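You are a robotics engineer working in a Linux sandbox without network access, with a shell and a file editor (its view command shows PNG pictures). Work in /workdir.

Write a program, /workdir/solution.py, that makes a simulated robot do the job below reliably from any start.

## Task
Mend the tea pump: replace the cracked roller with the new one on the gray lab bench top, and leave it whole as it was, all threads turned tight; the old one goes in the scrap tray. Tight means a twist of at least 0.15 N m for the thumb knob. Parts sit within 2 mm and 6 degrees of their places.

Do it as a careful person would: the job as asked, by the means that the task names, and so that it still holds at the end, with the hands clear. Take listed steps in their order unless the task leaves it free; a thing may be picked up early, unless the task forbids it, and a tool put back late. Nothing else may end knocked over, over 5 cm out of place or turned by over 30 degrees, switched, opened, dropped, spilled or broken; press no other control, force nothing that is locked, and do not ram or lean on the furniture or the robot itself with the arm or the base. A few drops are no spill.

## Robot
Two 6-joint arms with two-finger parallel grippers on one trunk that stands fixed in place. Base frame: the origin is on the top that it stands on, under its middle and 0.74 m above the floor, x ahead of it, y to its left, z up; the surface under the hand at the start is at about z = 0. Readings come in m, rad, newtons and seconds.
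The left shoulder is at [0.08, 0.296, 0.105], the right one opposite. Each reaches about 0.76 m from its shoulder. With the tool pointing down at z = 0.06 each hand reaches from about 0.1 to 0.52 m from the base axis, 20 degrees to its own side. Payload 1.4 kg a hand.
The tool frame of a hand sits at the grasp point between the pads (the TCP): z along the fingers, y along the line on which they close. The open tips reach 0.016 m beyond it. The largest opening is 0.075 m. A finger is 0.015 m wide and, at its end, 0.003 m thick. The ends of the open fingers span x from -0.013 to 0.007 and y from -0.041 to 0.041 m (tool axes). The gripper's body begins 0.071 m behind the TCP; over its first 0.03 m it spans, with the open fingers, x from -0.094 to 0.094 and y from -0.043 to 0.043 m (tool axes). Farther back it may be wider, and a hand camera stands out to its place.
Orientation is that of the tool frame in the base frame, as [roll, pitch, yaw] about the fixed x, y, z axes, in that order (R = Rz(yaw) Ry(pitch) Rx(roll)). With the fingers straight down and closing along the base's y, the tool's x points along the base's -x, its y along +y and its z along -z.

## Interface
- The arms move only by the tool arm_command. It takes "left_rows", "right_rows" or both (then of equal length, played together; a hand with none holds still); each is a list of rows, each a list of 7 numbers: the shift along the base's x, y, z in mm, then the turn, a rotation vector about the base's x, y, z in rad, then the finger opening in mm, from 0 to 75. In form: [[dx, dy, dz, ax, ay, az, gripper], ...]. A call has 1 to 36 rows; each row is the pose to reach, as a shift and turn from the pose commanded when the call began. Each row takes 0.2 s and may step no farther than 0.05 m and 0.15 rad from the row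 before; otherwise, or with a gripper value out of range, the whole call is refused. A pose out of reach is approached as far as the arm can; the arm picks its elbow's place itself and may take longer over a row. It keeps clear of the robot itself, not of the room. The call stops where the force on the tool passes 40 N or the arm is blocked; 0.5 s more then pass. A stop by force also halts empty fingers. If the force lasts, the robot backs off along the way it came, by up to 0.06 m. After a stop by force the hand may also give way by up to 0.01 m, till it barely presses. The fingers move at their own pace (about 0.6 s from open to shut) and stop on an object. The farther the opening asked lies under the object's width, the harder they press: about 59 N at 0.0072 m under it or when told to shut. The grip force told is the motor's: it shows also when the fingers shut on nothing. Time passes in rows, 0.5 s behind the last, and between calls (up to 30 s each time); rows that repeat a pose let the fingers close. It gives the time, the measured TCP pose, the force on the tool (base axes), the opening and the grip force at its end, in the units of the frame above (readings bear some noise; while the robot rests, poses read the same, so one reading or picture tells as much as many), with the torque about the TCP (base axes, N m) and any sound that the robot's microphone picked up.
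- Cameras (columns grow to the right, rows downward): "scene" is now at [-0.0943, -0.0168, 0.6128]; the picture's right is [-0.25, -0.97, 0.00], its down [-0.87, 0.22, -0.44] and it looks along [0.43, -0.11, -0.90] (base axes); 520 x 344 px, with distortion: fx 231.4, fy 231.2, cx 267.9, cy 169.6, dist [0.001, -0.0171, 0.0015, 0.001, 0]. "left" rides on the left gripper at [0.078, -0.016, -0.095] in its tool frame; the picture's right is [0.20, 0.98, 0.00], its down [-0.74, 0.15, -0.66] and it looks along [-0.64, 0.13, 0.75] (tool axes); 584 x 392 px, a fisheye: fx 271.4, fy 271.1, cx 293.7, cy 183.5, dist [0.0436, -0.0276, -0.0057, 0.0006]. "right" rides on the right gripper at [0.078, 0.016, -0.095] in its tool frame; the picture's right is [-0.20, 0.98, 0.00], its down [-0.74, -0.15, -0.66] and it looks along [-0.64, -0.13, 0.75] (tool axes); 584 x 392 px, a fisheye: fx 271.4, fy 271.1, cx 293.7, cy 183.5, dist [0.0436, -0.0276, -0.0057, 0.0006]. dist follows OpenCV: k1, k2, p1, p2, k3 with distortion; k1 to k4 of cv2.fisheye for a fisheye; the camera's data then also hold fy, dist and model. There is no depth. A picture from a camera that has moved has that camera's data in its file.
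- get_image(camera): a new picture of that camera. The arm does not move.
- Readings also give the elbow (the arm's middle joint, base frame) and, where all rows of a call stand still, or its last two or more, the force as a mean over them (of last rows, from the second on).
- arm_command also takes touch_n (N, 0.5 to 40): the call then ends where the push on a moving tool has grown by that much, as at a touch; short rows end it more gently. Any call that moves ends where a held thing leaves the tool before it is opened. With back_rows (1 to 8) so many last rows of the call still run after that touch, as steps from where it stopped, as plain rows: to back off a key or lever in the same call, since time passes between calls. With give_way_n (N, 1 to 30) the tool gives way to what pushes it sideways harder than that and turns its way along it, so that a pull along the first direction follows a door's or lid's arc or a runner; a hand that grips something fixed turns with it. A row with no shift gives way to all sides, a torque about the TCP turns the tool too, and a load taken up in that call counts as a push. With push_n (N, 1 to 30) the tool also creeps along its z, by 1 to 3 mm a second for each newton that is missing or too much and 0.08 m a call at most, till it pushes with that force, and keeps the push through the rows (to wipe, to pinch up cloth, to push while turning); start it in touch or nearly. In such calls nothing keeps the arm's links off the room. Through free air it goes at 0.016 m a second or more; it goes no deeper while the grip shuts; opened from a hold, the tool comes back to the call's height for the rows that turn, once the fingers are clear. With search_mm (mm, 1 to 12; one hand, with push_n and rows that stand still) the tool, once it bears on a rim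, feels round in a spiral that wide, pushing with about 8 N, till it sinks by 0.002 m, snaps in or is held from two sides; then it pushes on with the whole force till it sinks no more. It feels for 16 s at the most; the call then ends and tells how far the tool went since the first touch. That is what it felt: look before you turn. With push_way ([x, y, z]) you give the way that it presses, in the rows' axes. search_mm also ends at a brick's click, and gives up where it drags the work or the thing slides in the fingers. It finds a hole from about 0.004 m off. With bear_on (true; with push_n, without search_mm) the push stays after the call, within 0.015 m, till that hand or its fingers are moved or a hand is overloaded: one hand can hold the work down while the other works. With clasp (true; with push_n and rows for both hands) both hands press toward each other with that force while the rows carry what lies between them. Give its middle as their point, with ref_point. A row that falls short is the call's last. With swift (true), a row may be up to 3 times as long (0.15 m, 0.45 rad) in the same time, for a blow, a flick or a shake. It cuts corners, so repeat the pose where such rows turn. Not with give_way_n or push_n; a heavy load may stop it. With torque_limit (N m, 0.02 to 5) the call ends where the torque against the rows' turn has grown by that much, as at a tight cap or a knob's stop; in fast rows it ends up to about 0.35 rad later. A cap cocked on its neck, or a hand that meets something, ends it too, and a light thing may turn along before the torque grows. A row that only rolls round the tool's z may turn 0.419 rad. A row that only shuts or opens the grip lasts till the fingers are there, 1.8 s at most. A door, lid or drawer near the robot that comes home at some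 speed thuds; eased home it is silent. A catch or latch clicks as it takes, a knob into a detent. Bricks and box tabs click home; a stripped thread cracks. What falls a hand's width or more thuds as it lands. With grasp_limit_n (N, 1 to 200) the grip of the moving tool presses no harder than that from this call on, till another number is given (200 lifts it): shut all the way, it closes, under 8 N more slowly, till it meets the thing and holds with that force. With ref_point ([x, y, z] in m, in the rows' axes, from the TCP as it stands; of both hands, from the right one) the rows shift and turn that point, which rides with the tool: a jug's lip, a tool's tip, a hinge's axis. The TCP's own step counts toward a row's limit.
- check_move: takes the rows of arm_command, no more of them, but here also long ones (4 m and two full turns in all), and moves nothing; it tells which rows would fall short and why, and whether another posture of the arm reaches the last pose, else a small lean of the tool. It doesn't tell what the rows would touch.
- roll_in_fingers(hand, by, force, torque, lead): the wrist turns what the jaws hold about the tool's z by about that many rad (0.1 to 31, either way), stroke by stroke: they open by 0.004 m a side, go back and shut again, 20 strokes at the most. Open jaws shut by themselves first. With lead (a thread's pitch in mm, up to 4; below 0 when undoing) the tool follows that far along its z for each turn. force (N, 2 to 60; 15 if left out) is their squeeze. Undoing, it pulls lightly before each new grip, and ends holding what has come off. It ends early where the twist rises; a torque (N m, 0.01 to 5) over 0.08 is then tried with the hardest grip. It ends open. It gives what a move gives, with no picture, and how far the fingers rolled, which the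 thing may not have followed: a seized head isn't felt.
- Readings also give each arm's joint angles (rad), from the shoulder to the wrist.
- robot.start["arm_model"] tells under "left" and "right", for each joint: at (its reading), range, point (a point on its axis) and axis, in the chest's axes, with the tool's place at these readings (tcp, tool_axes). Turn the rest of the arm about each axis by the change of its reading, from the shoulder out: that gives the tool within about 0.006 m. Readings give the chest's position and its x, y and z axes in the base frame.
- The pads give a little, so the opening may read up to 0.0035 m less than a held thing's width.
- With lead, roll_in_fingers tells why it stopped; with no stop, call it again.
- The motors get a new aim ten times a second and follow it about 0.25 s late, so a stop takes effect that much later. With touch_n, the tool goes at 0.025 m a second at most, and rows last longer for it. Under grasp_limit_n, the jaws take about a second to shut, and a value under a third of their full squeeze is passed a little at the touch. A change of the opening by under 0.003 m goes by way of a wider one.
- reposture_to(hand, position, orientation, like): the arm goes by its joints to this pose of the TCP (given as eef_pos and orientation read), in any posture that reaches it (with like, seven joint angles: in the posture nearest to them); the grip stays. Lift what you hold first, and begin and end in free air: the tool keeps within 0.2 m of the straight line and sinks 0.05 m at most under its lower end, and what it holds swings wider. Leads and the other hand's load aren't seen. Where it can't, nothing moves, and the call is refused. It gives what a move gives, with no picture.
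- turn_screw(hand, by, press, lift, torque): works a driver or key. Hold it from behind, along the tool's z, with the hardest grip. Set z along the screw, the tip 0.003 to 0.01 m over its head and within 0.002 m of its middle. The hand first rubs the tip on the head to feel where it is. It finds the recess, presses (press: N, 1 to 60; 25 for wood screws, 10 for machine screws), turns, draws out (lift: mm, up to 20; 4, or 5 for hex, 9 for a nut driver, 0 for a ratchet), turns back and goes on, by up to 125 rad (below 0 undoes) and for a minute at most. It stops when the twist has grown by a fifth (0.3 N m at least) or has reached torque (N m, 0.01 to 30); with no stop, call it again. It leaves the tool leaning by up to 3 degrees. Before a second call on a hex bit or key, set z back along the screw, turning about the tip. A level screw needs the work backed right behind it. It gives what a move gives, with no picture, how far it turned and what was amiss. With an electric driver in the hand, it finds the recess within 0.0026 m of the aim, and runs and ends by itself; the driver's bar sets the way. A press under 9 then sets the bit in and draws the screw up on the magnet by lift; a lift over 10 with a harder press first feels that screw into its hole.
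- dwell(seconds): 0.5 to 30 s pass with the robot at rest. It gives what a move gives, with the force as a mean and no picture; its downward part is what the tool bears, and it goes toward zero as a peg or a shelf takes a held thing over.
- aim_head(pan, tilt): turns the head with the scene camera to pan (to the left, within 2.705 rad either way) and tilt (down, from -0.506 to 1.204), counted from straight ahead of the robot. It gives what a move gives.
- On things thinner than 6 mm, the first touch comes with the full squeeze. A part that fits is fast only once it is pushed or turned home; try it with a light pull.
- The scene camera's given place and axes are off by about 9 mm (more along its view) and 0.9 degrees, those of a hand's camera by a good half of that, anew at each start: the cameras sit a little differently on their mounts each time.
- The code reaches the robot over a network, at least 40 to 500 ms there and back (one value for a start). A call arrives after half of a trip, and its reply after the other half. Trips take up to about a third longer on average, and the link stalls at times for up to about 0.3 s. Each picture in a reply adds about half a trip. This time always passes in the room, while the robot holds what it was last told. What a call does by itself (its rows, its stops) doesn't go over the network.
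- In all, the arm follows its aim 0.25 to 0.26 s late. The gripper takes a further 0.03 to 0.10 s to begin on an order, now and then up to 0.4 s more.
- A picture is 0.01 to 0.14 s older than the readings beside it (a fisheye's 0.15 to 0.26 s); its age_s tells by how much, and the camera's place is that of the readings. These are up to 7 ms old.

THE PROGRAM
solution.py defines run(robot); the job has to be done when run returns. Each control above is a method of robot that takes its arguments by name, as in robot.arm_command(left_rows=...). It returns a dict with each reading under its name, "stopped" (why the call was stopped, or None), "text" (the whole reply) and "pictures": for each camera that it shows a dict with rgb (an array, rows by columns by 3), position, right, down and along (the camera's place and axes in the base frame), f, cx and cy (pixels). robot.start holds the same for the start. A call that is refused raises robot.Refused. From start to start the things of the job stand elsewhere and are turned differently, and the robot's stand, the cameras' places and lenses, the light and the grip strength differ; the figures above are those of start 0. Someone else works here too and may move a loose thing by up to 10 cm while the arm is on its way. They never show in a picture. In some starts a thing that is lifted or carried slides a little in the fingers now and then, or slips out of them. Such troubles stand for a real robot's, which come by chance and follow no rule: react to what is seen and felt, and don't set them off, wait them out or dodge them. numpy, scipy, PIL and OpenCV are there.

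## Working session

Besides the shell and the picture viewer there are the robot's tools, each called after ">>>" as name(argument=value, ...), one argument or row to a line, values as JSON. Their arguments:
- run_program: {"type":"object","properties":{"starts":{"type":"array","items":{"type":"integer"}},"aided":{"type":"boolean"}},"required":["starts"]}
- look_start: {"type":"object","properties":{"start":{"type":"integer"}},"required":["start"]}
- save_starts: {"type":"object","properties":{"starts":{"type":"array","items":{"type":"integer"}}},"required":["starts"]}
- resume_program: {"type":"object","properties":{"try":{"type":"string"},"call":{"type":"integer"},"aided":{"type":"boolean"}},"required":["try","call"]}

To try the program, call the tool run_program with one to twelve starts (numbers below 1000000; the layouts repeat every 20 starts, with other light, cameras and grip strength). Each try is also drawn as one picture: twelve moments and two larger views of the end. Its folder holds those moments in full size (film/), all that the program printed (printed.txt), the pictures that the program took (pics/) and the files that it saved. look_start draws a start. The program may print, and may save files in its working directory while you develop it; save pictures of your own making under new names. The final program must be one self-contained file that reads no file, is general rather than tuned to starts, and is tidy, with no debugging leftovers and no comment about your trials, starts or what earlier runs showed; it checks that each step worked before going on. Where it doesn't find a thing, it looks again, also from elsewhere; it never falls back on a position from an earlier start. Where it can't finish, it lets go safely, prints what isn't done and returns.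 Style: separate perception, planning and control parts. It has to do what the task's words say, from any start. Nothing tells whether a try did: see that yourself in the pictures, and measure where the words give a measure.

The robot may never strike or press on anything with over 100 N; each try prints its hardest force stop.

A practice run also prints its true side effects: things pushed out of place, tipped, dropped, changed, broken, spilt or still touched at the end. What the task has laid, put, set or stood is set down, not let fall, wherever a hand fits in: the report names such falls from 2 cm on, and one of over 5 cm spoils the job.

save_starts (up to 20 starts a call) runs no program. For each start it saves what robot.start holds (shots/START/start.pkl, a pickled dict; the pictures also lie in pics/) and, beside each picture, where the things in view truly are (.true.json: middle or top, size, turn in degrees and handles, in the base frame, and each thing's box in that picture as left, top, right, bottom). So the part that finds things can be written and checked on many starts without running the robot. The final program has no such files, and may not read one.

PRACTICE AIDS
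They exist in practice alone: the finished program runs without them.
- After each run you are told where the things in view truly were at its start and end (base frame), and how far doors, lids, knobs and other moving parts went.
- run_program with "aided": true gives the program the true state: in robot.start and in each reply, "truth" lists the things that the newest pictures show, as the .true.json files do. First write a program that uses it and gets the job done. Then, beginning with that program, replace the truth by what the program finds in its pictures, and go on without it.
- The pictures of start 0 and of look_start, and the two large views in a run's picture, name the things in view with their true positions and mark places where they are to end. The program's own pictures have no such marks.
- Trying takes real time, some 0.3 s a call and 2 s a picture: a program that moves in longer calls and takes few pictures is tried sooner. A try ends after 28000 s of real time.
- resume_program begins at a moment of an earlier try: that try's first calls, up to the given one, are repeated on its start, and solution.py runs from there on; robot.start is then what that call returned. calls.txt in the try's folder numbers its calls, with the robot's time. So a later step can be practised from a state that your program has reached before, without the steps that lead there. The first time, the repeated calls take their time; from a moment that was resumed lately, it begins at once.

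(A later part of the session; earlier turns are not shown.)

View /workdir/v/a.png

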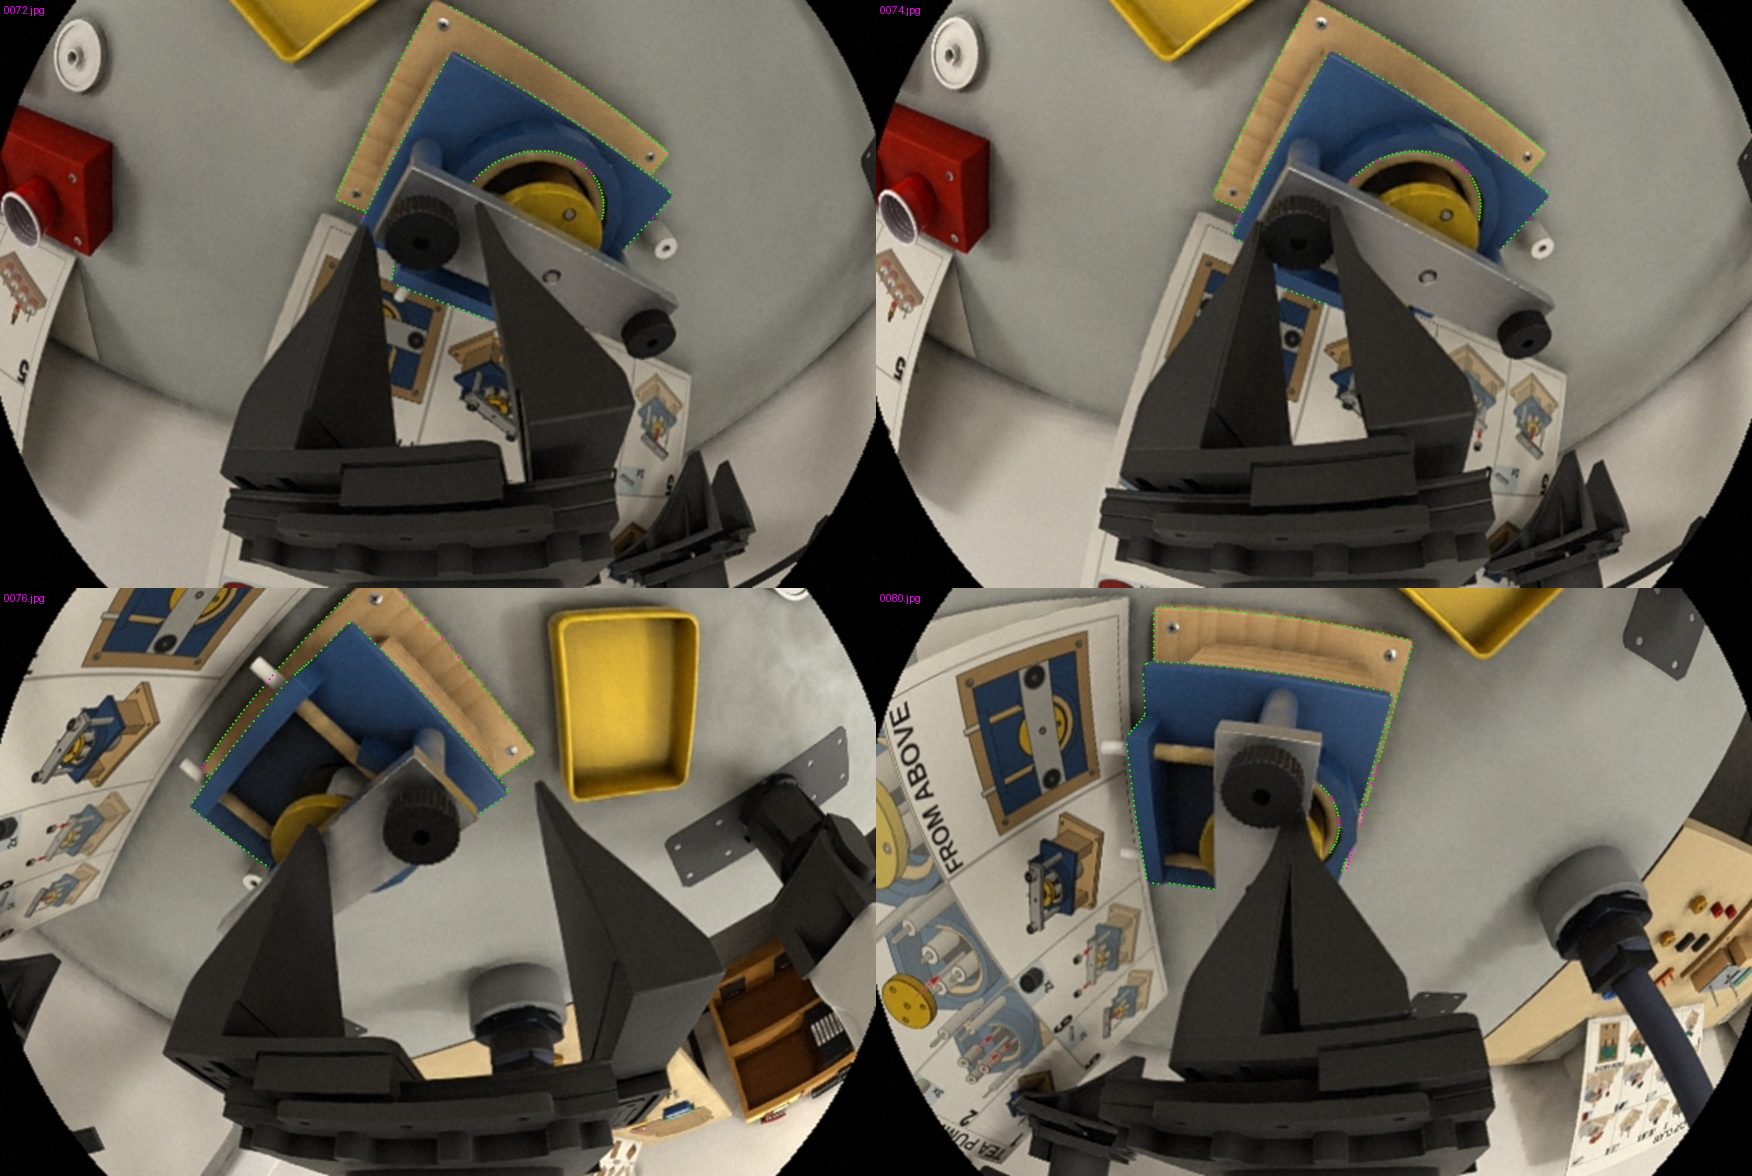

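>>> run_program(
  starts=[0],
  aided=true,
)

```text
start 0: the program ran to its end; ended at 407 s after 223 calls; force stops 0; side effects: pump nut1 is still touched; picture: runs/006_start0/film.png
truly, at the start (base frame, m): roller middle [0.278, 0.053, 0.012], turned 44.0 degrees; rotor disc middle [0.285, -0.075, 0.093], turned -90.0 degrees; bearing bridge middle [0.285, -0.075, 0.112], turned -90.0 degrees; thumb knob middle [0.285, -0.019, 0.123], turned -90.0 degrees; thumb knob middle [0.285, -0.131, 0.123], turned -90.0 degrees; cracked roller middle [0.266, -0.075, 0.077], turned -90.0 degrees; scrap tray top [0.22, -0.221, 0.004], turned -118.0 degrees; sample cup middle [0.435, -0.383, 0.049], turned -90.0 degrees; cup lid middle [0.33, -0.377, 0.007], turned -90.0 degrees; sample cup middle [0.435, -0.458, 0.049], turned -90.0 degrees; leaflet middle [0.478, 0.043, 0.133], turned -91.0 degrees; cup lid middle [0.243, -0.377, 0.007], turned -90.0 degrees; scrap tray middle [0.22, -0.221, 0.013], turned -118.0 degrees; sample cup middle [0.435, -0.533, 0.049], turned -90.0 degrees; sample cup middle [0.435, -0.608, 0.049], turned -90.0 degrees; tasting board middle [0.285, -0.595, 0.016], turned -90.0 degrees
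truly, at the end (base frame, m): roller middle [0.278, 0.053, 0.012], turned 44.0 degrees; rotor disc middle [0.285, -0.075, 0.093], turned -90.0 degrees; bearing bridge middle [0.285, -0.075, 0.112], turned -90.0 degrees; thumb knob middle [0.285, -0.019, 0.123], turned -90.0 degrees; thumb knob middle [0.285, -0.13, 0.153], turned -105.0 degrees; cracked roller middle [0.266, -0.075, 0.077], turned -90.0 degrees; scrap tray top [0.22, -0.221, 0.004], turned -118.0 degrees; scrap tray middle [0.22, -0.221, 0.013], turned -118.0 degrees; leaflet middle [0.478, 0.043, 0.133], turned -91.0 degrees; cup lid middle [0.243, -0.377, 0.007], turned -90.0 degrees; cup lid middle [0.33, -0.377, 0.007], turned -90.0 degrees; sample cup middle [0.435, -0.383, 0.049], turned -90.0 degrees; sample cup middle [0.435, -0.458, 0.049], turned -90.0 degrees; sample cup middle [0.435, -0.533, 0.049], turned -90.0 degrees
.3   0.07  0.85] [4.1 2.3 1.5] [ 0.01  0.02 -0.07] pull -0.11 [-1.1 -2.5 -5.1] [(array([  0., -56., 126.]), -108.0, 0)]
[136] 16 249.5 None 22.5 [ 0.35  0.08 -1.46  0.01 -0.36  0.74] [3.6 2.3 3.4] [-0.09  0.12 -0.09] pull 0.08 [-0.2 -1.7 -0.4] [(array([  0., -56., 126.]), -18.0, 0)]
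[144] 17 263.2 None 22.5 [-0.28  0.34 -0.1  -0.02  0.21  0.51] [1.8 2.  1.8] [-0.08 -0.17 -0.09] pull 0.18 [-2.  -0.9 -6.3] [(array([  0., -56., 126.]), 72.0, 0)]
[151] 18 277.1 None 22.4 [ 0.96 -0.22 -0.42 -0.41  0.01  1.02] [-2.  -1.2 -0.4] [ 0.04 -0.27 -0.03] pull -0.01 [-2.1 -2.4 -4.1] [(array([  0., -56., 127.]), 162.0, 0)]
[159] 19 290.8 None 22.4 [-0.15  0.07 -0.52 -0.41  0.17  1.02] [1.6 2.  1.6] [-0.06  0.06 -0.04] pull 0.09 [-0.4 -0.7 -2.3] [(array([  0., -56., 127.]), -108.0, 0)]
[166] 20 305.2 None 22.4 [-0.46 -0.02 -0.07 -0.28 -0.38  0.56] [2.  1.7 2. ] [-0.09  0.05 -0.08] pull 0.39 [ 0.6 -0.5 -3.6] [(array([  0., -56., 127.]), -17.0, 0)]
[174] 21 319.0 None 22.3 [ 0.45  0.08 -0.85 -0.28 -0.32  0.5 ] [-2.3 -1.   0.6] [-0.02 -0.02 -0.07] pull 0.21 [-0.5 -0.9 -4.2] [(array([  0., -56., 127.]), 74.0, 0)]
[181] 22 333.2 None 22.4 [-0.34  0.17  0.05 -0.17 -0.1   1.02] [ 0.4 -0.4  0.6] [ 0.14 -0.18 -0.03] pull 0.18 [-0.7  0.1 -2.3] [(array([  0., -56., 127.]), 163.0, 0)]
[189] 23 347.1 None 22.4 [ 0.44  0.16 -0.15 -0.43  0.3   0.73] [0.5 0.2 0.3] [ 0.07 -0.21 -0.08] pull 0.19 [-1.1 -1.5 -3.6] [(array([  0., -56., 128.]), -107.0, 0)]
[196] 24 360.9 None 22.4 [-0.65 -0.02 -0.38 -0.51 -0.22  0.73] [1.4 0.6 1.7] [ 0.   -0.03 -0.03] pull 2.71 [ 0.2  0.1 -1.6] [(array([  0., -56., 130.]), -18.0, 0)]
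[204] 25 374.6 None 22.4 [ 0.85  0.47 -0.48 -0.05 -0.31  0.62] [-0.4 -2.4 -0.7] [-0.05 -0.05 -0.02] pull 2.82 [-0.8 -1.  -1. ] [(array([  0., -56., 130.]), 72.0, 1)]
[211] 26 388.6 None 22.4 [-0.17  0.07 -0.06 -0.23 -0.31  0.33] [ 0.1 -0.2  0.8] [ 0.01 -0.02 -0.03] pull 2.79 [ 0.  -0.1 -0.2] [(array([ -1., -56., 131.]), 162.0, 1)]
[219] 27 402.6 None 22.3 [ 0.34 -0.13 -0.35 -0.53  0.07  0.61] [0.3 0.6 1.8] [ 0.03  0.05 -0.07] pull 3.51 [-1.  -0.6 -0.3] [(array([  0., -55., 132.]), -105.0, 1)]
[221] look right 237 239 innov [ 0.12 -0.1  -0.09 -0.   -0.29  0.07] corr [ 0.12 -0.1  -0.09 -0.   -0.29  0.07]
[221] [(array([  0.,  56., 123.]), -90.0, 0), (array([  1., -55., 140.]), -105.0, 1)]
[223] look right 242 243 innov [ 0.09 -0.16 -0.   -0.03 -0.3   0.07] corr [ 0.09 -0.16 -0.   -0.03 -0.3   0.07]
[223] [(array([  0.,  56., 123.]), -90.0, 0), (array([  0., -55., 153.]), -105.0, 1)]
```

```bash
cd /workdir; cat runs/006*/printed.txt | sed 's/array//g' | head -22 | tail -15
```

```text
[12] at [-0.14 -0.18 -0.3  -0.08 -0.07  0.05]
[16] 0 27.1 None 23.0 [ 0.16 -0.43 -0.17 -0.64 -0.01  1.01] [-1.   2.   1.3] [ 0.06 -0.48 -0.09] pull 0.32 [ 0.7  0.1 -2.3] [(([  0., -56., 123.]), 0.0, 0)]
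[24] 1 40.8 None 23.0 [ 0.17  0.07 -0.64 -0.52 -0.12  1.01] [0.3 0.5 2.4] [-0.03 -0.05 -0.05] pull 0.2 [-2.  -1.2 -1.6] [(([  0., -56., 123.]), 89.0, 0)]
[31] 2 55.0 None 23.0 [-0.16  0.05 -0.57 -0.18  0.08  0.73] [-0.1 -0.5 -0.1] [ 0.06 -0.19 -0.04] pull 0.38 [-2.4 -2.1 -3.2] [(([  0., -56., 123.]), 179.0, 0)]
[39] 3 68.8 None 23.0 [ 1.48 -0.13  0.29 -0.65  0.16  1.24] [2.4 4.6 1. ] [-0.22 -0.34 -0.07] pull -0.1 [-2.4 -2.2 -5.5] [(([  0., -56., 124.]), -92.0, 0)]
[46] 4 82.6 None 22.8 [ 1.05  0.25 -0.53 -0.25  0.19  0.79] [1.8 2.8 2. ] [-0.18 -0.16 -0.09] pull -0.01 [-1.2 -0.7 -5. ] [(([  0., -56., 124.]), -4.0, 0)]
[54] 5 96.3 None 22.8 [-0.45  0.06 -0.19 -0.41  0.06  0.9 ] [1.  0.6 0.3] [-0.01 -0.17 -0.05] pull 0.4 [-2.  -1.4 -5.6] [(([  0., -56., 124.]), 84.0, 0)]
[61] 6 110.3 None 22.8 [ 0.74 -0.14  0.12 -0.24  0.03  0.62] [1.4 2.8 2. ] [-0.11 -0.08 -0.05] pull 0.48 [ 0.6 -0.6 -3.9] [(([  0., -56., 124.]), 173.0, 0)]
[69] 7 124.0 None 22.7 [-0.03 -0.02 -0.21 -0.38 -0.34  1.13] [-0.2  1.4  0.8] [-0.07 -0.2  -0.04] pull 0.19 [-1.7 -0.5 -4.7] [(([  0., -56., 124.]), -99.0, 0)]
[76] 8 138.0 None 22.5 [ 0.24  0.25 -0.55 -0.12  0.03  0.62] [-0.5 -0.6 -0.1] [ 0.06 -0.13 -0.03] pull 0.3 [-1.8 -1.9 -0.2] [(([  0., -56., 125.]), -10.0, 0)]
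[84] 9 151.5 None 22.5 [ 0.13 -0.33  0.61 -0.71 -0.05  0.32] [-2.1 -1.  -0.4] [ 0.03 -0.32  0.03] pull -0.21 [-1.3 -1.6 -5.6] [(([  0., -56., 125.]), 78.0, 0)]
[91] 10 165.5 None 22.4 [ 0.36  0.15  0.69 -0.6   0.44  1.13] [-0.9  1.3  0.1] [-0.04 -0.26 -0.05] pull 0.28 [-2.3 -0.6 -6. ] [(([  0., -56., 125.]), 166.0, 0)]
[99] 11 179.5 None 22.3 [ 0.27  0.28 -0.33 -0.69 -0.02  1.13] [-1.2  0.3  0.1] [-0.08 -0.37 -0.06] pull 0.21 [ 0.   0.  -0.6] [(([  0., -56., 125.]), -105.0, 0)]
[106] 12 193.5 None 22.3 [-0.05  0.07 -0.55  0.01 -0.36  0.62] [2.4 2.6 3.5] [-0.06  0.21 -0.08] pull 0.28 [-0.3 -0.1 -2.1] [(([  0., -56., 125.]), -16.0, 0)]
[114] 13 207.4 None 22.3 [-0.57  0.06 -0.83 -0.11 -0.3   0.33] [2.9 2.6 3.2] [-0.1   0.12 -0.07] pull 0.1 [-0.4 -1.8 -3.6] [(([  0., -56., 126.]), 74.0, 0)]
```

```bash
cd /workdir; ls; ls src dev runs; wc -l src/*.py; cat src/10_geometry.py src/20_catalogue.py
```

```text
dev
pics
runs
shots
solution.py
src
start0
v
dev:
__pycache__
ba0.py
build.sh
devtools.py
ex.py
f1.py
f2.py
k1.py
k2.py
k3.py
kin.py
lib.py
m1.pkl
m1.py
m2.pkl
m2.py
mont.py
vis0.py

runs:
002_start1
003_start0
004_start8
005_start0
006_start0

src:
10_geometry.py
20_catalogue.py
30_perception.py
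40_kinematics.py
60_hand.py
  200 src/10_geometry.py
   56 src/20_catalogue.py
  205 src/30_perception.py
  125 src/40_kinematics.py
  125 src/60_hand.py
  711 total
import itertools
from dataclasses import dataclass, field, replace

import cv2
import numpy as np
from scipy import ndimage
from scipy.spatial.transform import Rotation


# ======================================================================================
# Geometry (mm and rad; a pose is a 4 x 4 matrix, a twist is a shift and then a turn)
# ======================================================================================

DEG = np.pi / 180
UP = np.array([0.0, 0.0, 1.0])


def make_pose(position=(0, 0, 0), turn=(0, 0, 0)):
    pose = np.eye(4)
    pose[:3, :3] = cv2.Rodrigues(np.array(turn, float))[0]
    pose[:3, 3] = position
    return pose


def upright(x, y, z, yaw=0.0):
    return make_pose((x, y, z), (0, 0, yaw))


def inverse(pose):
    result = np.eye(4)
    result[:3, :3] = pose[:3, :3].T
    result[:3, 3] = -pose[:3, :3].T @ pose[:3, 3]
    return result


def apply(pose, points):
    return np.asarray(points, float) @ pose[:3, :3].T + pose[:3, 3]


def turn_vector(matrix):
    return Rotation.from_matrix(matrix).as_rotvec()


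def twisted(pose, twist):
    """The pose moved by a twist given in its own axes."""
    return pose @ make_pose(twist[:3], twist[3:])


def twist_between(start, end):
    step = inverse(start) @ end
    return np.r_[step[:3, 3], turn_vector(step[:3, :3])]


def shifted(pose, shift):
    return make_pose(shift) @ pose


def raised(pose, height):
    return shifted(pose, height * UP)


def yaw_of(pose):
    return np.arctan2(pose[1, 0], pose[0, 0])


def wrap(angle, period=2 * np.pi):
    return (angle + period / 2) % period - period / 2


def unit(vectors):
    return vectors / np.maximum(np.linalg.norm(vectors, axis=-1, keepdims=True), 1e-12)


def spread(*sigmas):
    """A covariance of independent values."""
    return np.diag(np.square(np.array(sigmas, float)))


# ======================================================================================
# Shapes
# ======================================================================================

class Box:
    """A block with rounded edges, aligned with the axes of its body."""

    def __init__(self, colour, low, high, bevel=0.0, traced=True):
        self.colour, self.bevel, self.traced = colour, bevel, traced
        self.low, self.high = np.array(low, float), np.array(high, float)

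    def distance(self, eye, rays):
        """How far each ray runs before it meets the solid."""
        rays = np.where(np.abs(rays) < 1e-9, 1e-9, rays)
        first, second = (self.low - eye) / rays, (self.high - eye) / rays
        enter, leave = np.minimum(first, second).max(1), np.maximum(first, second).min(1)
        return np.where((enter < leave) & (enter > 0), enter, np.inf)

    def outline(self, eye):
        """Points on the silhouette, their tangents and their outward normals."""
        corners = np.array([self.low + self.bevel, self.high - self.bevel])
        faces_eye = np.array([eye < corners[0], eye > corners[1]])
        points, tangents = [], []
        for along, first, second in ((0, 1, 2), (1, 2, 0), (2, 0, 1)):
            count = int((self.high[along] - self.low[along]) / 3.3)
            for i, j in itertools.product((0, 1), repeat=2):
                if faces_eye[i, first] != faces_eye[j, second]:
                    line = np.zeros((count, 3))
                    line[:, along] = np.linspace(*corners[:, along], count + 2)[1:-1]
                    line[:, first], line[:, second] = corners[i, first], corners[j, second]
                    points.append(line)
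                    tangents.append(np.tile(np.eye(3)[along], (count, 1)))
        points, tangents = np.concatenate(points), np.concatenate(tangents)
        normals = outward_normals(eye, points, tangents, points - corners.mean(0))
        return points + self.bevel * normals, tangents, normals


class Cylinder:
    """A round solid along the z axis of its body."""

    def __init__(self, colour, radius, foot, top, centre=(0, 0), bevel=0.0, traced=True):
        self.colour, self.bevel, self.traced = colour, bevel, traced
        self.radius, self.foot, self.top = radius, foot, top
        self.centre = np.array(centre, float)

    def distance(self, eye, rays):
        offset, flat = eye[:2] - self.centre, rays[:, :2]
        square = np.maximum((flat ** 2).sum(1), 1e-12)
        middle = -(flat @ offset) / square
        chord = middle ** 2 - (offset @ offset - self.radius ** 2) / square
        half = np.sqrt(np.maximum(chord, 0))
        slope = np.where(np.abs(rays[:, 2]) < 1e-9, 1e-9, rays[:, 2])
        first, second = (self.foot - eye[2]) / slope, (self.top - eye[2]) / slope
        enter = np.maximum(middle - half, np.minimum(first, second))
        leave = np.minimum(middle + half, np.maximum(first, second))
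        return np.where((chord > 0) & (enter <= leave) & (enter > 0), enter, np.inf)

    def outline(self, eye):
        radius, foot, top = self.radius - self.bevel, self.foot + self.bevel, self.top - self.bevel
        toward = eye[:2] - self.centre
        angles = np.linspace(0, 2 * np.pi, 12 + 3 * int(self.radius + 0.5), endpoint=False)
        radial = np.c_[np.cos(angles), np.sin(angles)]
        wall_seen = radial @ toward > radius
        points, tangents = [], []
        for height, end_seen in ((top, eye[2] > top), (foot, eye[2] < foot)):
            rim = radial[wall_seen != end_seen]
            points.append(np.c_[self.centre + radius * rim, np.full(len(rim), height)])
            tangents.append(np.c_[-rim[:, 1], rim[:, 0], np.zeros(len(rim))])
        if wall_seen.any():
            heights = np.linspace(foot, top, int((self.top - self.foot) / 2.3) + 2)[1:-1]
            for side in (-1, 1):
                angle = np.arctan2(toward[1], toward[0]) + side * np.arccos(radius / np.hypot(*toward))
                spot = self.centre + radius * np.array([np.cos(angle), np.sin(angle)])
                points.append(np.c_[np.tile(spot, (len(heights), 1)), heights])
                tangents.append(np.tile(UP, (len(heights), 1)))
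        points, tangents = np.concatenate(points), np.concatenate(tangents)
        normals = outward_normals(eye, points, tangents, points - np.r_[self.centre, (foot + top) / 2])
        return points + self.bevel * normals, tangents, normals


class Circle:
    """A round mark on a level face, such as the mouth of a hole. It hides nothing."""

    traced = True

    def __init__(self, colour, radius, height, centre=(0, 0), bevel=0.0, arc=(0, 2 * np.pi)):
        self.colour, self.radius, self.height, self.bevel = colour, radius, height, bevel
        self.centre, self.arc = np.array(centre, float), arc

    def distance(self, eye, rays):
        return np.full(len(rays), np.inf)

    def outline(self, eye):
        angles = np.linspace(*self.arc, 12 + 6 * int(self.radius / 4), endpoint=False)
        radial = np.c_[np.cos(angles), np.sin(angles), np.zeros(len(angles))]
        points = np.r_[self.centre, self.height] + self.radius * radial
        tangents = np.cross(UP, radial)
        normals = outward_normals(eye, points, tangents, radial)
        return points + self.bevel * normals, tangents, normals


class Ridge:
    """A straight silhouette edge, with a point of the solid that lies behind it."""

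    traced = True

    def __init__(self, colour, start, end, inside, count):
        self.colour, self.count = colour, count
        self.start, self.end, self.inside = (np.array(point, float) for point in (start, end, inside))

    def distance(self, eye, rays):
        return np.full(len(rays), np.inf)

    def outline(self, eye):
        points = np.linspace(self.start, self.end, self.count + 2)[1:-1]
        tangents = np.tile(unit(self.end - self.start), (self.count, 1))
        return points, tangents, outward_normals(eye, points, tangents, points - self.inside)


def outward_normals(eye, points, tangents, outward):
    normals = unit(np.cross(tangents, points - eye))
    return normals * np.sign((normals * outward).sum(1))[:, None]


# ======================================================================================
# The pump and the hand. The world's origin is on the bench under the pump's shaft, x runs
# toward its hose wall, y along its bridge. A part's origin is the middle of its underside.
# ======================================================================================

@dataclass
class Body:
    solids: list
    pose: np.ndarray


STUDS = [(0.0, 56.0), (0.0, -56.0)]
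PINS = [(19 * np.cos(angle), 19 * np.sin(angle)) for angle in (np.pi, np.pi / 3, -np.pi / 3)]

PUMP = Body([
    Box("wood", (-59.7, -84.7, 10.69), (75.1, 84.7, 10.7)),
    Box("wood", (-38, -65, 10), (54, 65, 52), traced=False),
    Box("blue", (-45.5, -67.65, 52.3), (61.9, 67.65, 60), bevel=1.25),
    Box("blue", (52.3, -43.8, 54), (62, 43.8, 82), bevel=0.4),
    Cylinder("blue", 43, 58, 73, traced=False),
    Circle("wood", 34.7, 75, arc=(np.pi / 2, 1.5 * np.pi)),
    *[Cylinder("steel", 7, 58, 108, stud, traced=False) for stud in STUDS],
], np.eye(4))

KNOB = [Cylinder("black", 11.93, 3.9, 14, bevel=1.0), Cylinder("black", 7, 0, 4, traced=False), Circle("hole", 2.6, 14)]
BRIDGE = [Box("metal", (-16, -68, 0), (16, 68, 8), bevel=0.3), Circle("hole", 3.85, 8)]
COLLAR = [Cylinder("red", 11, 0, 10.5, bevel=0.5)]
DISC = [Cylinder("yellow", 27, 0, 8, bevel=0.2), *[Circle("hole", 3.1, 8, pin) for pin in PINS]]
ROLLER = [Cylinder("white", 9, 0, 24, bevel=0.5), Circle("hole", 3, 24)]
CRACKED = [Cylinder("brown", 9, 0, 24, bevel=0.5), Circle("hole", 3, 24)]

FINGER_CORNERS = np.array([(-50.26, 2.2, -35.0), (-6.94, -0.25, 13.67), (5.62, 0.4, 16.11),
                           (6.2, 2.79, 14.63), (6.27, 7.51, -12.38), (6.15, 23.53, -50.69)])
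FINGER_PIECES = [
    np.vstack([FINGER_CORNERS[1:5], [(6.2, 0, -12.4), (-30, 1, -12.4), (-30, 7.5, -12.4)]]),
    np.vstack([FINGER_CORNERS[[0, 4, 5]], [(6.2, 0, -12.4), (-30, 1, -12.4), (6, 0, -72), (6, 26, -72), (6, 27, -55),
                                           (-80, 2, -70)]]),
]
PALM = np.array([(x, y, z) for x, z in ((8, -66), (8, -100)) for y in np.linspace(-60, 60, 7)])
TIP_REACH = 15.5


def on_finger(points, sign, opening):
    """Points of one finger, in tool axes."""
    return (np.asarray(points, float) + (0, opening / 2, 0)) * (1, sign, 1)


def finger_outline(opening):
    ridges = []
    for sign in (-1, 1):
        corners, inside = on_finger(FINGER_CORNERS, sign, opening), on_finger((-3, 3, -20), sign, opening)
        for start, end, count in zip(corners, corners[1:], (24, 5, 1, 12, 20)):
            ridges.append(Ridge("black", start, end, inside, count))
    return ridges
```

```bash
cd /workdir; cat src/30_perception.py src/40_kinematics.py
```

```text
# ======================================================================================
# Perception: pictures and the fitting of outlines
# ======================================================================================

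PROFILE_STEP = 0.5
TRIAL_TWISTS = np.vstack([np.zeros(6), np.random.default_rng(0).standard_normal((3000, 6))])


def ramp(values, low, high):
    return np.clip((values - low) / (high - low), 0, 1)


def sample(image, pixels):
    columns, rows = pixels[..., 0].astype(np.float32), pixels[..., 1].astype(np.float32)
    return cv2.remap(image, columns, rows, cv2.INTER_LINEAR, borderMode=cv2.BORDER_REPLICATE)


class View:
    """One picture with its lens, the camera's pose and how well each pixel matches each colour."""

    def __init__(self, picture):
        self.rgb = np.asarray(picture["rgb"], np.float32)
        self.focal = np.array([picture["f"], picture.get("fy", picture["f"])])
        self.centre = np.array([picture["cx"], picture["cy"]])
        self.fisheye = picture.get("model") == "fisheye"
        self.distortion = np.array(picture.get("dist", np.zeros(5)), float)
        axes = np.array([picture["right"], picture["down"], picture["along"]]).T
        self.pose = make_pose(np.array(picture["position"]) * 1000, turn_vector(axes))
        self.usable = np.zeros(self.rgb.shape[:2], np.uint8)
        self.usable[3:-3, 3:-3] = 1
        if self.fisheye:
            rows, columns = np.indices(self.usable.shape)
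            self.usable[np.hypot(columns - self.centre[0], rows - self.centre[1]) > 1.04 * self.focal[0]] = 0
        self._classify_colours()

    def _classify_colours(self):
        """Colours are judged against the gray bench, which takes out cast and exposure."""
        logs = np.log(cv2.GaussianBlur(self.rgb, (0, 0), 0.8) + 8)
        bright = logs[::3, ::3].reshape(-1, 3)
        bright = bright[bright.max(1) < np.log(255)]
        bright = bright[bright[:, 1] > np.percentile(bright[:, 1], 90) - 0.6]
        tints = bright - bright[:, 1:2]
        cast = np.median(tints, 0)
        for _ in range(3):
            gap = np.abs(tints - cast).max(1)
            gray = gap <= max(0.05, np.percentile(gap, 20))
            cast = np.median(tints[gray], 0)
        logs = logs - cast
        self.light = logs.mean(2) - np.median(bright[gray, 1])
        self.warmth, self.redness = logs[..., 0] - logs[..., 2], logs[..., 0] - logs[..., 1]
        self.colours = {
            "blue": ramp(-self.warmth, 0.15, 0.5),
            "wood": ramp(self.warmth, 0.12, 0.35),
            "yellow": ramp(self.warmth - 1.5 * self.redness, 0.4, 0.8),
            "red": ramp(2 * self.redness - self.warmth, 0.25, 0.6) * ramp(self.redness, 0.3, 0.6),
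            "black": ramp(-self.light, 0.45, 0.85) * ramp(np.abs(self.warmth), 0.45, 0.25),
        }

    def project(self, points):
        """Pixels of world points."""
        local = apply(inverse(self.pose), points)
        if self.fisheye:
            radius = np.maximum(np.hypot(local[..., 0], local[..., 1]), 1e-9)
            flat = local[..., :2] * (self._fisheye_radius(np.arctan2(radius, local[..., 2])) / radius)[..., None]
        else:
            k1, k2, p1, p2, k3 = self.distortion
            x, y = np.moveaxis(np.clip(local[..., :2] / np.maximum(local[..., 2:], 1e-3), -1.4, 1.4), -1, 0)
            square = x * x + y * y
            gain = 1 + square * (k1 + square * (k2 + square * k3))
            flat = np.stack([x * gain + 2 * p1 * x * y + p2 * (square + 2 * x * x),
                             y * gain + 2 * p2 * x * y + p1 * (square + 2 * y * y)], -1)
        return flat * self.focal + self.centre

    def _fisheye_radius(self, angle):
        return angle * np.polyval(np.r_[self.distortion[3::-1], 1], np.minimum(angle, 1.3) ** 2)

    def sees(self, points):
        return sample(self.usable, self.project(np.atleast_2d(points))[None])[0] > 0

    def hide(self, points, margin):
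        """Marks the convex hull of world points as hidden."""
        hull = cv2.convexHull(np.round(self.project(points)).astype(np.int32))
        cv2.fillConvexPoly(self.usable, hull, 0)
        cv2.polylines(self.usable, [hull], True, 0, 2 * margin + 1)

    def hide_hand(self, tool, opening):
        for sign, piece in itertools.product((-1, 1), FINGER_PIECES):
            self.hide(apply(tool, on_finger(piece, sign, opening)), 2)
        self.hide(apply(tool, PALM), 4)


@dataclass
class Edges:
    """The visible outline of a body: points in its own axes, and how they lie in the picture."""

    points: np.ndarray
    pixels: np.ndarray
    normals: np.ndarray
    colours: np.ndarray
    index: np.ndarray


@dataclass
class Fit:
    pose: np.ndarray
    covariance: np.ndarray
    matched: int = 0
    traced: int = 0

    @property
    def support(self):
        return self.matched / max(self.traced, 1)


def trace(view, body, others):
    """The outline points of a body that are in sight and border on another colour."""
    eye = apply(inverse(body.pose), view.pose[:3, 3])
    outlines = [(number, solid.outline(eye)) for number, solid in enumerate(body.solids) if solid.traced]
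    points, tangents, outward = (np.concatenate([outline[k] for _, outline in outlines]) for k in range(3))
    owner = np.concatenate([np.full(len(outline[0]), number) for number, outline in outlines])
    colours = np.array([solid.colour for each in (body, *others) for solid in each.solids] + ["bench"])
    depth = np.linalg.norm(points - eye, axis=1)
    keep = np.ones(len(points), bool)
    for side in (-2.0, 0.0, 2.5):
        rays = unit(points + outward * (side * depth / view.focal[0])[:, None] - eye)
        hits = []
        for each in (body, *others):
            into = inverse(each.pose) @ body.pose
            hits += [solid.distance(apply(into, eye), rays @ into[:3, :3].T) for solid in each.solids]
        hits = np.array(hits + [np.full(len(points), 1e5)])
        hits[owner, np.arange(len(points))] = np.inf
        keep &= hits.min(0) > depth - 1 - 1.5 * abs(side)
    behind = colours[hits.argmin(0)]
    keep &= (behind != colours[owner]) & (behind != "steel") & view.sees(apply(body.pose, points))
    pixels = view.project(apply(body.pose, points))
    along = unit(view.project(apply(body.pose, points + 0.1 * tangents)) - pixels)
    normals = np.c_[-along[:, 1], along[:, 0]]
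    normals *= np.sign((normals * (view.project(apply(body.pose, points + 0.1 * outward)) - pixels)).sum(1))[:, None]
    return Edges(points[keep], pixels[keep], normals[keep], colours[owner][keep], np.nonzero(keep)[0])


def edge_profiles(view, edges, steps):
    """Across each outline point: the picture's gradient, and how much it looks like that edge."""
    pixels = edges.pixels[:, None] + steps[None, :, None] * edges.normals[:, None]
    along = edges.normals[:, None, ::-1] * (1, -1)
    rgb = sum(sample(view.rgb, pixels + side * along) for side in (-1, 0, 1)) / 3
    slope = ndimage.gaussian_filter1d(rgb, 0.7 / PROFILE_STEP, axis=1, order=1) / PROFILE_STEP
    gradient = np.linalg.norm(slope, axis=2)
    score = gradient / (gradient + 3 + 0.06 * rgb.mean(2))
    for colour in set(edges.colours) & set(view.colours):
        rows = edges.colours == colour
        match = sample(view.colours[colour], pixels[rows])
        fall = -ndimage.gaussian_filter1d(match, 1.5 / PROFILE_STEP, axis=1, order=1) / PROFILE_STEP
        score[rows] *= ramp(fall, 0.01, 0.1)
    return gradient, score * sample(view.usable, pixels)


def edge_jacobian(view, pose, edges):
    """Pixels that each outline point moves outward for a unit of each twist of the body."""
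    columns = []
    for twist in np.diag([0.01] * 3 + [1e-4] * 3):
        moved = view.project(apply(twisted(pose, twist), edges.points))
        columns.append(((moved - edges.pixels) * edges.normals).sum(1) / twist.sum())
    return np.array(columns).T


def best_trial(score, jacobian, covariance, reach):
    """Of many twists drawn from the covariance, the one that puts most outline points on edges."""
    trials = TRIAL_TWISTS @ np.linalg.cholesky(covariance).T
    trials *= min(1.3, reach / 2.5 / np.std(trials[:200] @ jacobian.T))
    smooth = ndimage.gaussian_filter1d(score, reach / 12 / PROFILE_STEP, axis=1)
    smooth[:, [0, -1]] = 0
    places = np.clip(np.round((trials @ jacobian.T + reach) / PROFILE_STEP).astype(int), 0, score.shape[1] - 1)
    return trials[smooth[np.arange(len(jacobian)), places].sum(1).argmax()]


def fit_outline(view, body, covariance, others=(), reaches=(12, 5, 4), start=None):
    """Moves a body, within the covariance of its twist, till its outline lies on the picture's edges."""
    prior = np.linalg.inv(covariance)
    result = Fit(body.pose if start is None else start, covariance)
    for reach in reaches:
        edges = trace(view, Body(body.solids, result.pose), others)
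        if len(edges.points) < 8:
            return Fit(body.pose, covariance)
        steps = np.arange(-reach, reach + 0.01, PROFILE_STEP)
        gradient, score = edge_profiles(view, edges, steps)
        jacobian = edge_jacobian(view, result.pose, edges)
        twist = best_trial(score, jacobian, covariance, reach) if reach > 8 else np.zeros(6)
        left, middle, right = gradient[:, :-2], gradient[:, 1:-1], gradient[:, 2:]
        peaks = score[:, 1:-1] * ((middle >= right) & (middle > left))
        places = steps[1:-1] + PROFILE_STEP * np.clip(
            0.5 * (left - right) / np.minimum(left - 2 * middle + right, -1e-6), -1, 1)
        rows, pull = np.arange(len(jacobian)), prior @ twist_between(result.pose, body.pose)
        for width in np.geomspace(reach / 4, max(reach / 12, 0.7), 6):
            gaps = (places - (jacobian @ twist)[:, None]) / width
            chosen = (peaks * np.exp(-gaps ** 2 / 4.5)).argmax(1)
            weights = peaks[rows, chosen] / (1 + gaps[rows, chosen] ** 2) ** 2
            information = (jacobian.T * weights) @ jacobian + prior
            twist = np.linalg.solve(information, (jacobian.T * weights) @ places[rows, chosen] + pull)
        result = Fit(twisted(result.pose, twist), np.linalg.inv(information), int((weights > 0.15).sum()), len(rows))
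        result.debug = (edges, weights, places[rows, chosen] - jacobian @ twist, peaks[rows, chosen])  #DEV
    DEV.fit(view, body, result)  #DEV
    return result


# ======================================================================================
# Perception: where a hand truly is
# ======================================================================================

JOINTS = [0, 1, 3, 4, 5, 6]


def tool_down(position, yaw):
    """A tool pose with the fingers straight down and the hand's camera looking toward the yaw."""
    return upright(*position, yaw) @ np.diag([-1.0, 1.0, -1.0, 1.0])


class ArmModel:
    """An arm's kinematics, with a Kalman filter for the errors of its readings.

    The errors are: a twist of the whole arm about the pump (6) and about its own foot (6), the
    zeros of the joints (6), the sag of two wrist joints (2) and a twist of the tool (6).
    """

    PRIOR = spread(*[12, 12, 1, 0.1 * DEG, 0.1 * DEG, 2 * DEG], *[4] * 3, *[DEG] * 3, *[1.2 * DEG] * 3,
                   *[2.2 * DEG] * 3, 0.01 * DEG, 0.01 * DEG, *[0.5] * 3, *[0.25 * DEG] * 3)
    PLAY = spread(*[0.5] * 3, *[0.15 * DEG] * 3)

    def __init__(self, description, chest):
        self.zero = np.array(description["at"])[JOINTS]
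        self.low, self.high = (np.array(description["range"])[JOINTS] + (0.006, -0.006)).T
        self.points = np.array(description["point"])[JOINTS] * 1000 + chest
        self.axes = unit(np.array(description["axis"], float)[JOINTS])
        self.tool_at_zero = make_pose(np.array(description["tcp"]) * 1000 + chest,
                                      turn_vector(np.array(description["tool_axes"]).T))
        self.base = np.eye(4)
        self.errors, self.covariance = np.zeros(len(self.PRIOR)), self.PRIOR

    def chain(self, joints):
        """The tool's pose in the base frame, and a point and the axis of each joint."""
        link, points, axes = np.eye(4), [], []
        for point, axis, angle in zip(self.points, self.axes, joints - self.zero):
            step = make_pose(point, axis * angle)
            step[:3, 3] -= step[:3, :3] @ point
            link = link @ step
            points.append(link[:3, :3] @ point + link[:3, 3])
            axes.append(link[:3, :3] @ axis)
        return link @ self.tool_at_zero, np.array(points), np.array(axes)

    def read_pose(self, joints):
        return self.chain(joints)[0]

    def true_pose(self, joints, errors=None):
        errors = self.errors if errors is None else errors
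        tool, points, axes = self.chain(joints)
        lever = apply(tool, (-40, 0, -100)) - points[3:5]
        angles = joints + errors[12:18]
        angles[3:5] += errors[18:20] * (lever[:, 0] * axes[3:5, 1] - lever[:, 1] * axes[3:5, 0])
        foot = twisted(make_pose(self.points[0]), errors[6:12]) @ make_pose(-self.points[0])
        return twisted(twisted(np.eye(4), errors[:6]) @ self.base @ foot @ self.read_pose(angles), errors[20:])

    def _approach(self, forward, frame, goal, joints, limited=True):
        """Newton steps toward a pose. At a joint's limit the place is kept and the tool leans."""
        weights = np.array([1.0] * 3 + [8.0] * 3)
        for _ in range(20):
            pose = forward(joints)
            miss = np.r_[frame.T @ (goal[:3, 3] - pose[:3, 3]), frame.T @ turn_vector(goal[:3, :3] @ pose[:3, :3].T)]
            tool, points, axes = self.chain(joints)
            jacobian = np.c_[np.cross(axes, tool[:3, 3] - points), axes].T * weights[:, None]
            step = np.linalg.lstsq(jacobian, miss * weights, rcond=1e-6)[0]
            if limited:
                allowed = np.clip(joints + step, self.low, self.high) - joints
                free = np.abs(allowed - step) < 1e-9
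                if not free.all():
                    step = np.where(free, 0, allowed)
                    step[free] = np.linalg.lstsq(jacobian[:, free], miss * weights - jacobian @ step, rcond=1e-6)[0]
                    step = np.clip(joints + step, self.low, self.high) - joints
            joints = joints + step / max(1, np.abs(step).max() / 0.4)
            if np.abs(step).max() < 1e-4:
                break
        return joints

    def joints_of_reading(self, pose, rough_joints):
        return self._approach(self.read_pose, np.eye(3), pose, rough_joints, limited=False)

    def foot(self):
        return apply(self.base, self.points[0])

    def bearing(self, position):
        """The direction in which the arm reaches out to a place."""
        offset = np.asarray(position)[:2] - self.foot()[:2]
        return np.arctan2(offset[1], offset[0])

    def solve(self, goal):
        """Joint readings at which the tool truly is at the goal, or as near as it gets."""
        bearing = self.bearing(apply(goal, (-44, 0, -130)))
        swing, roll = bearing - yaw_of(self.base), wrap(yaw_of(goal) + np.pi - bearing)
        guess = np.array([swing * np.sign(self.axes[0, 2]), 0.3, 1.6, 1.24, np.pi / 2, roll * np.sign(self.axes[5, 2])])
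        return self._approach(self.true_pose, self.base[:3, :3], goal, np.clip(guess, self.low, self.high))

    def shortfall(self, goal):
        """By how many mm and rad the tool misses a pose."""
        twist = twist_between(goal, self.true_pose(self.solve(goal)))
        return np.linalg.norm(twist[:3]), np.linalg.norm(twist[3:])

    def _sensitivity(self, joints, errors):
        """How the world seems to move, seen from the hand, with each error."""
        pose = self.true_pose(joints, errors)
        steps = np.sqrt(np.diag(self.PRIOR)) * 1e-3
        return np.array([twist_between(np.eye(4), pose @ inverse(self.true_pose(joints, errors + step)))
                         for step in np.diag(steps)]).T / steps

    def uncertainty(self, joints, play=1.0):
        sensitivity = self._sensitivity(joints, self.errors)
        at_tool = sensitivity[:, -6:]
        return sensitivity @ self.covariance @ sensitivity.T + play ** 2 * at_tool @ self.PLAY @ at_tool.T

    def learn(self, joints, tool, noise):
        """Takes in a sighting of the tool's true pose."""
        errors = self.errors
        for _ in range(3):
            sensitivity = self._sensitivity(joints, errors)
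            at_tool = sensitivity[:, -6:]
            total = sensitivity @ self.covariance @ sensitivity.T + at_tool @ self.PLAY @ at_tool.T + noise
            gain = self.covariance @ sensitivity.T @ np.linalg.inv(total)
            surprise = twist_between(np.eye(4), self.true_pose(joints, errors) @ inverse(tool))
            errors = self.errors + gain @ (surprise + sensitivity @ (errors - self.errors))
        self.errors, self.covariance = errors, self.covariance - gain @ total @ gain.T
```

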